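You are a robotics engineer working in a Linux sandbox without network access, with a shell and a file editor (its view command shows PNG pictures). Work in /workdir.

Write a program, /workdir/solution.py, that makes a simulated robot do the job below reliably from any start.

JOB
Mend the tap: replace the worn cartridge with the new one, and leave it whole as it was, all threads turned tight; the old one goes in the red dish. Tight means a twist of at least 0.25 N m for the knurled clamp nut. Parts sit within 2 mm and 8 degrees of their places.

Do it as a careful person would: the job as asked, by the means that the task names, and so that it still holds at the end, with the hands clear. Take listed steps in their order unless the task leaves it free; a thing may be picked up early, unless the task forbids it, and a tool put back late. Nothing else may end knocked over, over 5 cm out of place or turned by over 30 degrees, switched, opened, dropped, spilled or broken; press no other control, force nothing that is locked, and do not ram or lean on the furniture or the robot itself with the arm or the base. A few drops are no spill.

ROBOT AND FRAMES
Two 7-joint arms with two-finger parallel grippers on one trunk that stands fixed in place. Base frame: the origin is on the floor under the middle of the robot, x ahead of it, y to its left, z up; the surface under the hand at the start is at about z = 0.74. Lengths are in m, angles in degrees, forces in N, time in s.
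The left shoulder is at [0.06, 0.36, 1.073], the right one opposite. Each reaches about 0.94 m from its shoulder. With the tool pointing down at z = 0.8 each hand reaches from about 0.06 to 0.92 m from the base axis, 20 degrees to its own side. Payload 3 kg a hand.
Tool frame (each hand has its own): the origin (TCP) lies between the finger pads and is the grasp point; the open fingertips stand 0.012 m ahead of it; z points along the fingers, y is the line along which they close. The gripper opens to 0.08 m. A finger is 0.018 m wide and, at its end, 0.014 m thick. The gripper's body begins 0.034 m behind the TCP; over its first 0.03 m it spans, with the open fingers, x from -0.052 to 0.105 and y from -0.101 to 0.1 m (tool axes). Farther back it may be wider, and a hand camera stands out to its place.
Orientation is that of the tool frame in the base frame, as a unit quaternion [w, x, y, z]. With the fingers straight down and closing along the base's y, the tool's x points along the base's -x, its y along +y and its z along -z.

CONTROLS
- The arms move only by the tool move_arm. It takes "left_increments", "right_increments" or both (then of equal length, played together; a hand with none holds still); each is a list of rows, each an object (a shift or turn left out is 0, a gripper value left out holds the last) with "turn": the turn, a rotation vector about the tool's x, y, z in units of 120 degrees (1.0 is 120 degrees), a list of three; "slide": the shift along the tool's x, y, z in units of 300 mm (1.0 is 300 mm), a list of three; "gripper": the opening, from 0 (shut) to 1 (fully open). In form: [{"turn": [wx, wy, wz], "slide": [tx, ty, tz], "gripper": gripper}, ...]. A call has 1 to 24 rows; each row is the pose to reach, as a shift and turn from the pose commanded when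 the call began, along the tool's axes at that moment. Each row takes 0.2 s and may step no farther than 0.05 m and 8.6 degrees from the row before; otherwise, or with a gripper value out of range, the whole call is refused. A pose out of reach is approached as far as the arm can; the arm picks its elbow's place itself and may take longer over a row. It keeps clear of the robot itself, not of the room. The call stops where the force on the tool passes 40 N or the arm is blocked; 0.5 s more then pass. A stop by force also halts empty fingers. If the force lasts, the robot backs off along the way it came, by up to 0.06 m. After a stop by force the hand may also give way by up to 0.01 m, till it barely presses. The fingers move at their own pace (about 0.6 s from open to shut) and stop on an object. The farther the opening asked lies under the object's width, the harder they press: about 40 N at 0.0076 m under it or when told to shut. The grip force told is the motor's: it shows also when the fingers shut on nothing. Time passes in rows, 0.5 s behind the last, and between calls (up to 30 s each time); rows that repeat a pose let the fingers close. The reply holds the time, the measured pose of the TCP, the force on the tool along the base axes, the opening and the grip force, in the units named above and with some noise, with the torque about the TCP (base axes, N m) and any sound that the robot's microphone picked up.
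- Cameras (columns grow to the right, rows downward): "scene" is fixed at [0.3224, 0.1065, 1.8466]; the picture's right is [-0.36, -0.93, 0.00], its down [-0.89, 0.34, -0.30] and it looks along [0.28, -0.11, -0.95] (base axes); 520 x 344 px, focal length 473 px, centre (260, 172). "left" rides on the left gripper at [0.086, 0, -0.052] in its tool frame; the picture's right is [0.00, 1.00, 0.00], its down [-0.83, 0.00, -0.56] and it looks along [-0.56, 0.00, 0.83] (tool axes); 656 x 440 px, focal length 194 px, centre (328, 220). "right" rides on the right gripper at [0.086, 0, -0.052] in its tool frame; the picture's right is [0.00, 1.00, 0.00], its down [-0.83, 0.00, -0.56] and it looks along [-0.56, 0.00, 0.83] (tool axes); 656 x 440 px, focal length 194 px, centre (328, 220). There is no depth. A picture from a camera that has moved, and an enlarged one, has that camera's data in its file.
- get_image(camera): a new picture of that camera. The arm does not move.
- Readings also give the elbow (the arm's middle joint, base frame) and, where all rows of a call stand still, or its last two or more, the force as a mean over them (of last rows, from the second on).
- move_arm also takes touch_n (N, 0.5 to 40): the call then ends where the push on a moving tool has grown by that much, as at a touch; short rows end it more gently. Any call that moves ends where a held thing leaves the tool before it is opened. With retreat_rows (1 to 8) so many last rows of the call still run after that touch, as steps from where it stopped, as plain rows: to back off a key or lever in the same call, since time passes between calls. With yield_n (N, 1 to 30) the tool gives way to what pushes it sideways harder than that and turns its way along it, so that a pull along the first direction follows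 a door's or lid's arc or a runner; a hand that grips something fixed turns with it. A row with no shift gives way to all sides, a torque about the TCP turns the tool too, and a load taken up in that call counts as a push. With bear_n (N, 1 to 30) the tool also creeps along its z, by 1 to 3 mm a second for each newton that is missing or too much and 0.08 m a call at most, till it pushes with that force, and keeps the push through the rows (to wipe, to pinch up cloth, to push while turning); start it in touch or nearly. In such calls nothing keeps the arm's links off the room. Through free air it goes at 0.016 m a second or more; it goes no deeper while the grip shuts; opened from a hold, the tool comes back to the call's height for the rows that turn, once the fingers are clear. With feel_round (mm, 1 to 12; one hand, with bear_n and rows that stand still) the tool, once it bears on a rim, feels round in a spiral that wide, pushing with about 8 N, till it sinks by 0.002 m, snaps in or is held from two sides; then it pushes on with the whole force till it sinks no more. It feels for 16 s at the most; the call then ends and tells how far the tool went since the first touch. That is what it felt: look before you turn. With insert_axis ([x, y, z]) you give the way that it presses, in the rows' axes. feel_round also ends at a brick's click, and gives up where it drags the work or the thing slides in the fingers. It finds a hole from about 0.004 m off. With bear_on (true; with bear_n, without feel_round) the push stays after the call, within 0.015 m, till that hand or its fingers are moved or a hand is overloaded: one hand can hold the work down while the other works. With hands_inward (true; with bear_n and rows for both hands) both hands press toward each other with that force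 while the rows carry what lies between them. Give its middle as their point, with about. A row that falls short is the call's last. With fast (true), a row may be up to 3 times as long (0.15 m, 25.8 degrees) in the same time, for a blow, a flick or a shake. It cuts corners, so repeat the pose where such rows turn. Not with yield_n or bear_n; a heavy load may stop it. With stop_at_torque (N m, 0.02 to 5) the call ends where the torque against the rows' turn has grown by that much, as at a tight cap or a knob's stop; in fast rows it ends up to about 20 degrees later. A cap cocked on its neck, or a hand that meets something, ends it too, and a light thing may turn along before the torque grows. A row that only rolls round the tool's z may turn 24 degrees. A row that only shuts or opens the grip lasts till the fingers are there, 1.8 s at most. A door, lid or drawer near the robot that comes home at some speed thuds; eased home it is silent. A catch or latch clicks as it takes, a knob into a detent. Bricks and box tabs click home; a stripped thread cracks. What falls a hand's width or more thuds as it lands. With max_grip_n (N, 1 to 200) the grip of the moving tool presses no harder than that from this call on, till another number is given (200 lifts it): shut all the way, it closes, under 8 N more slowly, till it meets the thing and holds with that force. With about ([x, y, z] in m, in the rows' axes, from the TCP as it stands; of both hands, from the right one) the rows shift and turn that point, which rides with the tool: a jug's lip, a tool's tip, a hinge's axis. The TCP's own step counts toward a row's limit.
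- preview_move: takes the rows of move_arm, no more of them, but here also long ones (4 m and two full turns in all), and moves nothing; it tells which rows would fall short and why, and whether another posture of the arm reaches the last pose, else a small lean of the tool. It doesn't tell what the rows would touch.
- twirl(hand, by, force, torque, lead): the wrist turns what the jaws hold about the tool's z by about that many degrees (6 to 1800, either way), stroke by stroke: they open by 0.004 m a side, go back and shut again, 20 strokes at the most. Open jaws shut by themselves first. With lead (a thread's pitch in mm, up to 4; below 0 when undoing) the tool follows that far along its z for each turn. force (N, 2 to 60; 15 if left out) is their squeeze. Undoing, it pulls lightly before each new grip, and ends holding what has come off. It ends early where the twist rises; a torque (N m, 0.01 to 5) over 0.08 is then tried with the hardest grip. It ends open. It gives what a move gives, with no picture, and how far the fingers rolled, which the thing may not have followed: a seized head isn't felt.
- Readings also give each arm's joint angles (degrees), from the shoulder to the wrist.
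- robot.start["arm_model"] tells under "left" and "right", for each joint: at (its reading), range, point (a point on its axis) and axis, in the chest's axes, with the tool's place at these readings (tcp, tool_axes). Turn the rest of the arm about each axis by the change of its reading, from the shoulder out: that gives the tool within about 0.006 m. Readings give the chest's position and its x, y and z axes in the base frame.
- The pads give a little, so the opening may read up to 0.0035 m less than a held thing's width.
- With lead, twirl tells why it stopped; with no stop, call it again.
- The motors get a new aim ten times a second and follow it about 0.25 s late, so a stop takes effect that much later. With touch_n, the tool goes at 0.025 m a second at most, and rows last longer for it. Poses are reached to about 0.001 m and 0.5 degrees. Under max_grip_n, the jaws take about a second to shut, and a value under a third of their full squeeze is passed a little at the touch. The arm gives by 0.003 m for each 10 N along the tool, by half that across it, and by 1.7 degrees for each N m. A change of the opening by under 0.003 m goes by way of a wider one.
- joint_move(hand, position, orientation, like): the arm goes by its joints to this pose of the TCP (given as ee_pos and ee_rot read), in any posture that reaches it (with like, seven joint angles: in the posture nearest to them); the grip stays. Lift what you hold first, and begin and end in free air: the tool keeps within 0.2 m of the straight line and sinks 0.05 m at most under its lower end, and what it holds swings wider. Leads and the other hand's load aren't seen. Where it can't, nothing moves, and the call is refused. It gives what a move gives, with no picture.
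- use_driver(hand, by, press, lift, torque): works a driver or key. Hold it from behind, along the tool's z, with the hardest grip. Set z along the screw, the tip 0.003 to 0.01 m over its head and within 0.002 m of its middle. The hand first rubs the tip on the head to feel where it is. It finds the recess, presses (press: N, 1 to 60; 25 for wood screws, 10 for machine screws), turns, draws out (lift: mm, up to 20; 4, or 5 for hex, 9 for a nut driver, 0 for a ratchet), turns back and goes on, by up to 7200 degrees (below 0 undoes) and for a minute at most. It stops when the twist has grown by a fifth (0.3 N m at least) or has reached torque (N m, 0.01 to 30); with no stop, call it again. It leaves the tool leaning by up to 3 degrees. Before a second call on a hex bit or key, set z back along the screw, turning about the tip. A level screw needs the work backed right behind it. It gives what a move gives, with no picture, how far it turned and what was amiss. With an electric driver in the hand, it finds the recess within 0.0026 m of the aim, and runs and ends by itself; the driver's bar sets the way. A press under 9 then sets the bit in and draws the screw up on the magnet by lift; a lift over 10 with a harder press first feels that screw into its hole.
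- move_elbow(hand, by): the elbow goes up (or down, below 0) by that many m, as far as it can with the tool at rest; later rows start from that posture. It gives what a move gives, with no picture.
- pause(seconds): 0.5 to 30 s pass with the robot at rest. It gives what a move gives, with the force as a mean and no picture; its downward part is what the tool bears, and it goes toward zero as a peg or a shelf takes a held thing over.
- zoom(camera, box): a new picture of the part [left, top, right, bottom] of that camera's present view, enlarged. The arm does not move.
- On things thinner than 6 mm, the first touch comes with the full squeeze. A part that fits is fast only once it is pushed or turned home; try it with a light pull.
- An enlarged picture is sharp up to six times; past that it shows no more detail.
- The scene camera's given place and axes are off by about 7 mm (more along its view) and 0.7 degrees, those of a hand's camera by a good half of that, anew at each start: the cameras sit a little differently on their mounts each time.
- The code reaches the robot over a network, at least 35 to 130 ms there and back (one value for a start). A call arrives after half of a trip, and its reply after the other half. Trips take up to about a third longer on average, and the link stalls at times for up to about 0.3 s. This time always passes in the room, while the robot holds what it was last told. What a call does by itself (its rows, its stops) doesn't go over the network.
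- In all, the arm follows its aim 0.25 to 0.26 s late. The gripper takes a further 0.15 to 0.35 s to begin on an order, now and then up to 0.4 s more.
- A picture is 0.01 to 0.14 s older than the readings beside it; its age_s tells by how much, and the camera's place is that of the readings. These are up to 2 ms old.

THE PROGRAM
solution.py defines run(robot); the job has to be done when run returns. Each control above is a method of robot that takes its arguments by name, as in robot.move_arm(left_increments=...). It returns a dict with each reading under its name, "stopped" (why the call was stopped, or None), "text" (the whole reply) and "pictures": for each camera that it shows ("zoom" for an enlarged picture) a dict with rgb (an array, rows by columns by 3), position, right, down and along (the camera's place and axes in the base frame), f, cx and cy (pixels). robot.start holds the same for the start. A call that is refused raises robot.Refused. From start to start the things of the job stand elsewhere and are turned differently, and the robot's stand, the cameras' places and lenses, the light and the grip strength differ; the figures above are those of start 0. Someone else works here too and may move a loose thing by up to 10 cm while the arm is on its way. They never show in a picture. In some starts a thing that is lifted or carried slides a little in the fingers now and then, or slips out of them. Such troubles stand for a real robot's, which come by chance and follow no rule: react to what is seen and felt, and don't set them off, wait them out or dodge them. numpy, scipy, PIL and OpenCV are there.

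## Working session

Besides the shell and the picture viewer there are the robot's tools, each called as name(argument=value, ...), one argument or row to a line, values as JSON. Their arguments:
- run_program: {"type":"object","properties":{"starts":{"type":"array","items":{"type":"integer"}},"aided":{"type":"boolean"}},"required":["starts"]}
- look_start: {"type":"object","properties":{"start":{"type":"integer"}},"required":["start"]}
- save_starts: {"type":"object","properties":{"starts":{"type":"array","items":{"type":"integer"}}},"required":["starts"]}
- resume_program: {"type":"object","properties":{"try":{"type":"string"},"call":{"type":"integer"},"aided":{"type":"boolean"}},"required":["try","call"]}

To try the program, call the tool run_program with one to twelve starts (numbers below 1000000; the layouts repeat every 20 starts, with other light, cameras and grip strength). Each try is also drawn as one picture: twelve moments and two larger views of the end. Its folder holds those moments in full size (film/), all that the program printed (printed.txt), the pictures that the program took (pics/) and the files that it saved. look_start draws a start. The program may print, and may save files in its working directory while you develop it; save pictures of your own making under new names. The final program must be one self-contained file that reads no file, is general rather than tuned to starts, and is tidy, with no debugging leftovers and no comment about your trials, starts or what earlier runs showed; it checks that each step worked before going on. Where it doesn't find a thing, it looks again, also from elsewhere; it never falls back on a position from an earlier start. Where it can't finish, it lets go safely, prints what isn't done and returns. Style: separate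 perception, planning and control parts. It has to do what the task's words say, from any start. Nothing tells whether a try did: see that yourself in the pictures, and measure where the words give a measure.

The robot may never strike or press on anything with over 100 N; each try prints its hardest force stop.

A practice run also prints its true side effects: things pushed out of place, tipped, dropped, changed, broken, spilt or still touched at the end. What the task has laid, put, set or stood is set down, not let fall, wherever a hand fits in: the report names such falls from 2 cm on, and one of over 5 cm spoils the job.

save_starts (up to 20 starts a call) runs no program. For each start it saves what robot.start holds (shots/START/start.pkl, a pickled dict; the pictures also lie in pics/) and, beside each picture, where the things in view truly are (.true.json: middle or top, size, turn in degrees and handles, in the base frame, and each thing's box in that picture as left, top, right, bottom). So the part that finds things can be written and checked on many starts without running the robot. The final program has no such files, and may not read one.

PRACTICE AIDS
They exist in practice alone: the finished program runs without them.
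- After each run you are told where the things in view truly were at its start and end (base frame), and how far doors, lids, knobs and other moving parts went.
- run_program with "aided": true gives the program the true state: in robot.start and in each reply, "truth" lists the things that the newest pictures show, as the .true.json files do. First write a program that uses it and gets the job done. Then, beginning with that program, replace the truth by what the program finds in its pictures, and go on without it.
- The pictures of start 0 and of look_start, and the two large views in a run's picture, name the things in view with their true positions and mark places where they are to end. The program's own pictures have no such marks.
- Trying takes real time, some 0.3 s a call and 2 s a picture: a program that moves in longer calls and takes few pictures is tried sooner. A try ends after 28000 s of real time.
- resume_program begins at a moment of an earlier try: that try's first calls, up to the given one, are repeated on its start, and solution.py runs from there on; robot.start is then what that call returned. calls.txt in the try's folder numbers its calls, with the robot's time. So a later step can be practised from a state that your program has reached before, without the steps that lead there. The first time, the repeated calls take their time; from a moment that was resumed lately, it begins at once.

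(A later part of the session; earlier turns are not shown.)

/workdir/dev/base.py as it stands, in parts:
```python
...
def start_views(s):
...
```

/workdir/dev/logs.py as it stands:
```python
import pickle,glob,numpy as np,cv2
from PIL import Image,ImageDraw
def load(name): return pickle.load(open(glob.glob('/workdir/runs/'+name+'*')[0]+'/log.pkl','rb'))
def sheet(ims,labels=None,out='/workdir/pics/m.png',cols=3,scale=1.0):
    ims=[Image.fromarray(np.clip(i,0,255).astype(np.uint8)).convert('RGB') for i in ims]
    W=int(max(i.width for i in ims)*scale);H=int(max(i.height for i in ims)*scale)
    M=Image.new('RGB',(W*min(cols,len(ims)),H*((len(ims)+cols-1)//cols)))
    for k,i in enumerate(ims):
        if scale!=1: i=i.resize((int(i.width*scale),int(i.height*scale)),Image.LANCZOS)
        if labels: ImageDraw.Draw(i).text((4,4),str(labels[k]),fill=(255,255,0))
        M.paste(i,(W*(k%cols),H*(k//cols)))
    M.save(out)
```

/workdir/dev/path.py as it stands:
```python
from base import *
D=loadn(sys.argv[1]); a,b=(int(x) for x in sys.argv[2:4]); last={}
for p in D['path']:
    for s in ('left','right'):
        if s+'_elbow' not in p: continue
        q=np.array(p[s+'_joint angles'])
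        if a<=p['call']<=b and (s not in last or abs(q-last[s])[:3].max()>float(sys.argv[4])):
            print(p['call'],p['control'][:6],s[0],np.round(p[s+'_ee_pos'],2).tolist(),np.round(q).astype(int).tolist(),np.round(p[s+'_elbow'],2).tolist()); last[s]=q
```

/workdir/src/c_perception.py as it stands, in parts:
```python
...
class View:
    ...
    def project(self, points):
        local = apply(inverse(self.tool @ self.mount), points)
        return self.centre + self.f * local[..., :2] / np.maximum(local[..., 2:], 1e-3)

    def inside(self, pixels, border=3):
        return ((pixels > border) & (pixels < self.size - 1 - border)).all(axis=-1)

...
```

```bash
cd /workdir/dev && python path.py 032_start1 0 210 22 | head -70; grep -A0 ">>" ../runs/032_start1/log.txt | sed 's/left_ee_pos.*left_elbow/…/; s/right_ee_pos.*right_elbow/…/; s/chest position.*\]\]//' | cut -c1-520
```

```text
1 move_a l [0.49, 0.25, 1.15] [15, -21, -1, 129, 0, 72, 15] [0.03, 0.37, 1.4]
1 move_a r [0.46, -0.28, 1.14] [6, -27, 5, 135, 2, 72, 9] [-0.01, -0.36, 1.39]
9 move_a r [0.58, -0.11, 1.0] [9, 9, 17, 118, -4, 54, 66] [0.18, -0.32, 1.37]
19 move_a r [0.45, -0.37, 1.11] [-29, -36, 22, 146, 18, 65, -68] [-0.03, -0.27, 1.37]
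21 move_a l [0.45, 0.0, 1.04] [50, -2, -8, 125, 0, 57, -107] [0.11, 0.31, 1.39]
22 move_a l [0.46, -0.15, 1.0] [54, 21, -2, 100, 1, 59, -150] [0.17, 0.21, 1.34]
30 move_a l [0.5, -0.1, 1.01] [63, 24, -26, 98, 33, 71, 58] [0.18, 0.2, 1.34]
32 move_a l [0.49, 0.25, 1.15] [55, -26, -35, 128, -15, 74, 28] [0.05, 0.45, 1.39]
34 move_a r [0.49, -0.25, 1.15] [-42, -32, 47, 128, 24, 77, -6] [0.01, -0.23, 1.37]
48 move_a r [0.52, -0.12, 0.97] [-22, 4, 50, 132, -4, 45, -100] [0.15, -0.33, 1.39]
56 move_a r [0.45, -0.55, 0.96] [-58, -12, 33, 148, 9, 43, -52] [0.1, -0.34, 1.39]
57 move_a r [0.45, -0.55, 0.78] [-52, 22, 20, 147, -30, 14, -24] [0.2, -0.49, 1.34]
62 move_a r [0.45, -0.55, 0.96] [-61, -12, 36, 147, 11, 43, -54] [0.1, -0.34, 1.39]
65 move_a r [0.52, -0.12, 0.96] [-38, 7, 67, 132, -9, 46, -37] [0.16, -0.35, 1.38]
74 move_a r [0.55, -0.54, 0.97] [-62, 5, 42, 131, -4, 46, -37] [0.15, -0.41, 1.38]
75 move_a r [0.55, -0.54, 0.78] [-51, 32, 27, 130, -33, 25, -17] [0.24, -0.52, 1.3]
80 move_a r [0.55, -0.54, 0.97] [-63, 5, 43, 131, -5, 46, -36] [0.15, -0.41, 1.38]
82 move_a r [0.52, -0.12, 0.96] [-40, 8, 68, 132, -10, 46, -36] [0.16, -0.35, 1.38]
88 twirl r [0.52, -0.12, 0.87] [-41, 36, 67, 131, -50, 44, -200] [0.27, -0.44, 1.31]
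93 move_a r [0.46, -0.24, 0.96] [-112, 21, 127, 150, -24, 46, -68] [0.1, -0.45, 1.38]
95 move_a r [0.45, -0.26, 0.77] [-122, -24, 146, 149, 51, 17, -103] [0.2, -0.22, 1.34]
100 move_a r [0.45, -0.26, 0.97] [-43, -29, 60, 152, 34, 49, -90] [0.02, -0.23, 1.37]
102 move_a r [0.52, -0.12, 0.97] [-48, 11, 76, 132, -15, 46, -93] [0.17, -0.37, 1.38]
111 move_a r [0.5, -0.39, 0.96] [-68, -21, 65, 146, 26, 47, -62] [0.1, -0.26, 1.38]
114 move_a r [0.5, -0.39, 0.89] [-100, -13, 100, 148, 24, 33, -61] [0.15, -0.29, 1.38]
115 move_a r [0.5, -0.39, 0.96] [-71, -23, 68, 145, 29, 48, -65] [0.1, -0.25, 1.38]
118 move_a r [0.5, -0.39, 0.82] [-124, -25, 127, 145, 47, 27, -77] [0.21, -0.25, 1.34]
124 move_a r [0.5, -0.39, 0.96] [-72, -23, 68, 145, 29, 48, -66] [0.1, -0.25, 1.37]
130 move_a l [0.53, 0.33, 0.83] [52, 21, -44, 141, 32, 27, -25] [0.21, 0.26, 1.35]
133 move_a l [0.53, 0.33, 0.79] [15, 21, -10, 141, 10, 19, -154] [0.25, 0.32, 1.34]
137 move_a l [0.53, 0.33, 0.96] [5, -4, -1, 140, 0, 44, -182] [0.12, 0.36, 1.39]
138 move_a r [0.42, -0.45, 1.15] [-69, -49, 41, 138, 30, 84, -43] [0.04, -0.16, 1.33]
139 move_a l [0.52, -0.12, 0.96] [40, 26, 8, 99, -4, 55, 0] [0.22, 0.22, 1.32]
149 move_a l [0.42, 0.45, 1.15] [7, -36, -17, 139, -11, 76, -4] [-0.06, 0.4, 1.38]
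150 move_a r [0.45, -0.26, 0.96] [-49, -34, 65, 151, 40, 53, -80] [0.02, -0.2, 1.35]
153 move_a r [0.45, -0.26, 0.79] [-101, -28, 126, 149, 60, 25, -93] [0.16, -0.18, 1.33]
158 move_a r [0.45, -0.26, 0.97] [-47, -33, 64, 151, 38, 52, -79] [0.02, -0.21, 1.36]
159 move_a r [0.52, -0.12, 0.96] [-70, -26, 96, 130, 33, 52, -67] [0.09, -0.2, 1.35]
166 twirl r [0.52, -0.12, 0.86] [-77, -55, 104, 129, 69, 60, 102] [0.08, -0.08, 1.24]
168 move_a r [0.52, -0.12, 0.86] [-90, -30, 120, 132, 43, 40, -75] [0.13, -0.16, 1.32]
170 move_a r [0.52, -0.12, 0.97] [-71, -21, 97, 131, 28, 50, -65] [0.1, -0.22, 1.36]
171 move_a r [0.55, -0.54, 0.96] [-123, -19, 102, 130, 24, 49, -57] [0.19, -0.31, 1.37]
174 move_a r [0.55, -0.54, 0.8] [-145, -41, 129, 128, 57, 38, -78] [0.3, -0.27, 1.27]
179 move_a r [0.55, -0.54, 0.97] [-119, -30, 96, 128, 38, 55, -67] [0.21, -0.26, 1.34]
180 move_a r [0.52, -0.12, 0.96] [-70, -31, 94, 130, 39, 55, -72] [0.08, -0.17, 1.34]
189 move_a r [0.45, -0.55, 0.97] [-92, -25, 67, 146, 31, 48, -68] [0.14, -0.26, 1.37]
192 move_a r [0.45, -0.55, 0.8] [-145, -29, 129, 145, 56, 27, -85] [0.26, -0.3, 1.32]
197 move_a r [0.45, -0.55, 0.97] [-99, -34, 74, 145, 42, 54, -76] [0.17, -0.22, 1.35]
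198 move_a r [0.51, -0.12, 0.97] [-69, -26, 95, 131, 34, 52, -127] [0.09, -0.2, 1.36]
210 move_a r [0.42, -0.45, 1.15] [-78, -56, 46, 137, 36, 88, -49] [0.07, -0.12, 1.3]
      >> t: 74.0 | …: [0.0109, 0.4915, 1.3648] | …: [0.0123, -0.2365, 1.3695] | left joints allow a turn about the tool's z of: [270.0, -110.0] | the left forearm leant on something, up to 61 N |  | stops so far: 1 | stopped in row 4 (left hand): the arm was blocked (forearm on something outside); the commanded pose is now the measured one
--
      >> t: 214.3 | …: [0.0099, 0.4952, 1.363] | …: [0.2729, -0.4423, 1.3104] | the left forearm leant on something, up to 21 N |  | hardest press of base, trunk or arm so far: 34 N | stops so far: 1 | fingers rolled: -910.0 | strokes: 6
--
      >> t: 247.4 | …: [0.0099, 0.4952, 1.363] | …: [0.2577, -0.4194, 1.3284] | the left forearm leant on something, up to 6 N |  | hardest press of base, trunk or arm so far: 34 N | stops so far: 1 | fingers rolled: -350.0 | strokes: 3 | stopped: it has come off its thread and is still held
--
      >> t: 287.5 | …: [0.0074, 0.4936, 1.364] | …: [0.126, -0.3135, 1.3907] | right joints allow a turn about the tool's z of: [250.0, -150.0] | the left forearm leant on something, up to 20 N |  | hardest press of base, trunk or arm so far: 34 N | stops so far: 2 | stopped in row 4 (left hand): the arm was blocked (forearm on something outside); the commanded pose is now the measured one
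--
      >> t: 294.6 | …: [0.0074, 0.4926, 1.3652] | …: [0.1544, -0.2911, 1.3751] | right joints allow a turn about the tool's z of: [210.0, -160.0] | the left forearm leant on something, up to 22 N |  | hardest press of base, trunk or arm so far: 34 N | stops so far: 3 | stopped in row 4 (left hand): the arm was blocked (forearm on something outside); the commanded pose is now the measured one
--
      >> t: 452.4 | …: [-0.0528, 0.4006, 1.3762] | …: [0.0783, -0.0788, 1.2369] |  | hardest press of base, trunk or arm so far: 34 N | stops so far: 3 | fingers rolled: 1090.0 | strokes: 7
--
      >> t: 512.6 | …: [-0.0528, 0.4006, 1.3762] | …: [0.1129, -0.1314, 1.3003] |  | hardest press of base, trunk or arm so far: 34 N | stops so far: 3 | fingers rolled: 204.0 | strokes: 7 | stopped: the twist at the wrist rose to the torque asked for
```

```bash
cd /workdir/dev && python - <<'E'
from base import *
ims=[];lab=[]
for s in (1,9,4):
    vs,T=start_views(s)
    for v,h in zip(vs,'LR'):
        im=v.rgb.copy()
        for z,col in ((0,(0,255,255)),(0.74,(0,255,0))):
            for x in np.arange(-.4,1.21,.2):
                for y in (-.8,-.6,.6,.8):
                    p=v.project(np.array([x,y,z]))
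                    if v.inside(p): cv2.circle(im,tuple(p.round().astype(int).tolist()),3 if abs(x)>.01 else 6,col,-1 if abs(y)<.7 else 1)
        ims.append(im); lab.append(f'{s}{h}')
sheet(ims,lab,cols=2,scale=1)
E
```

```text
(no output)
```

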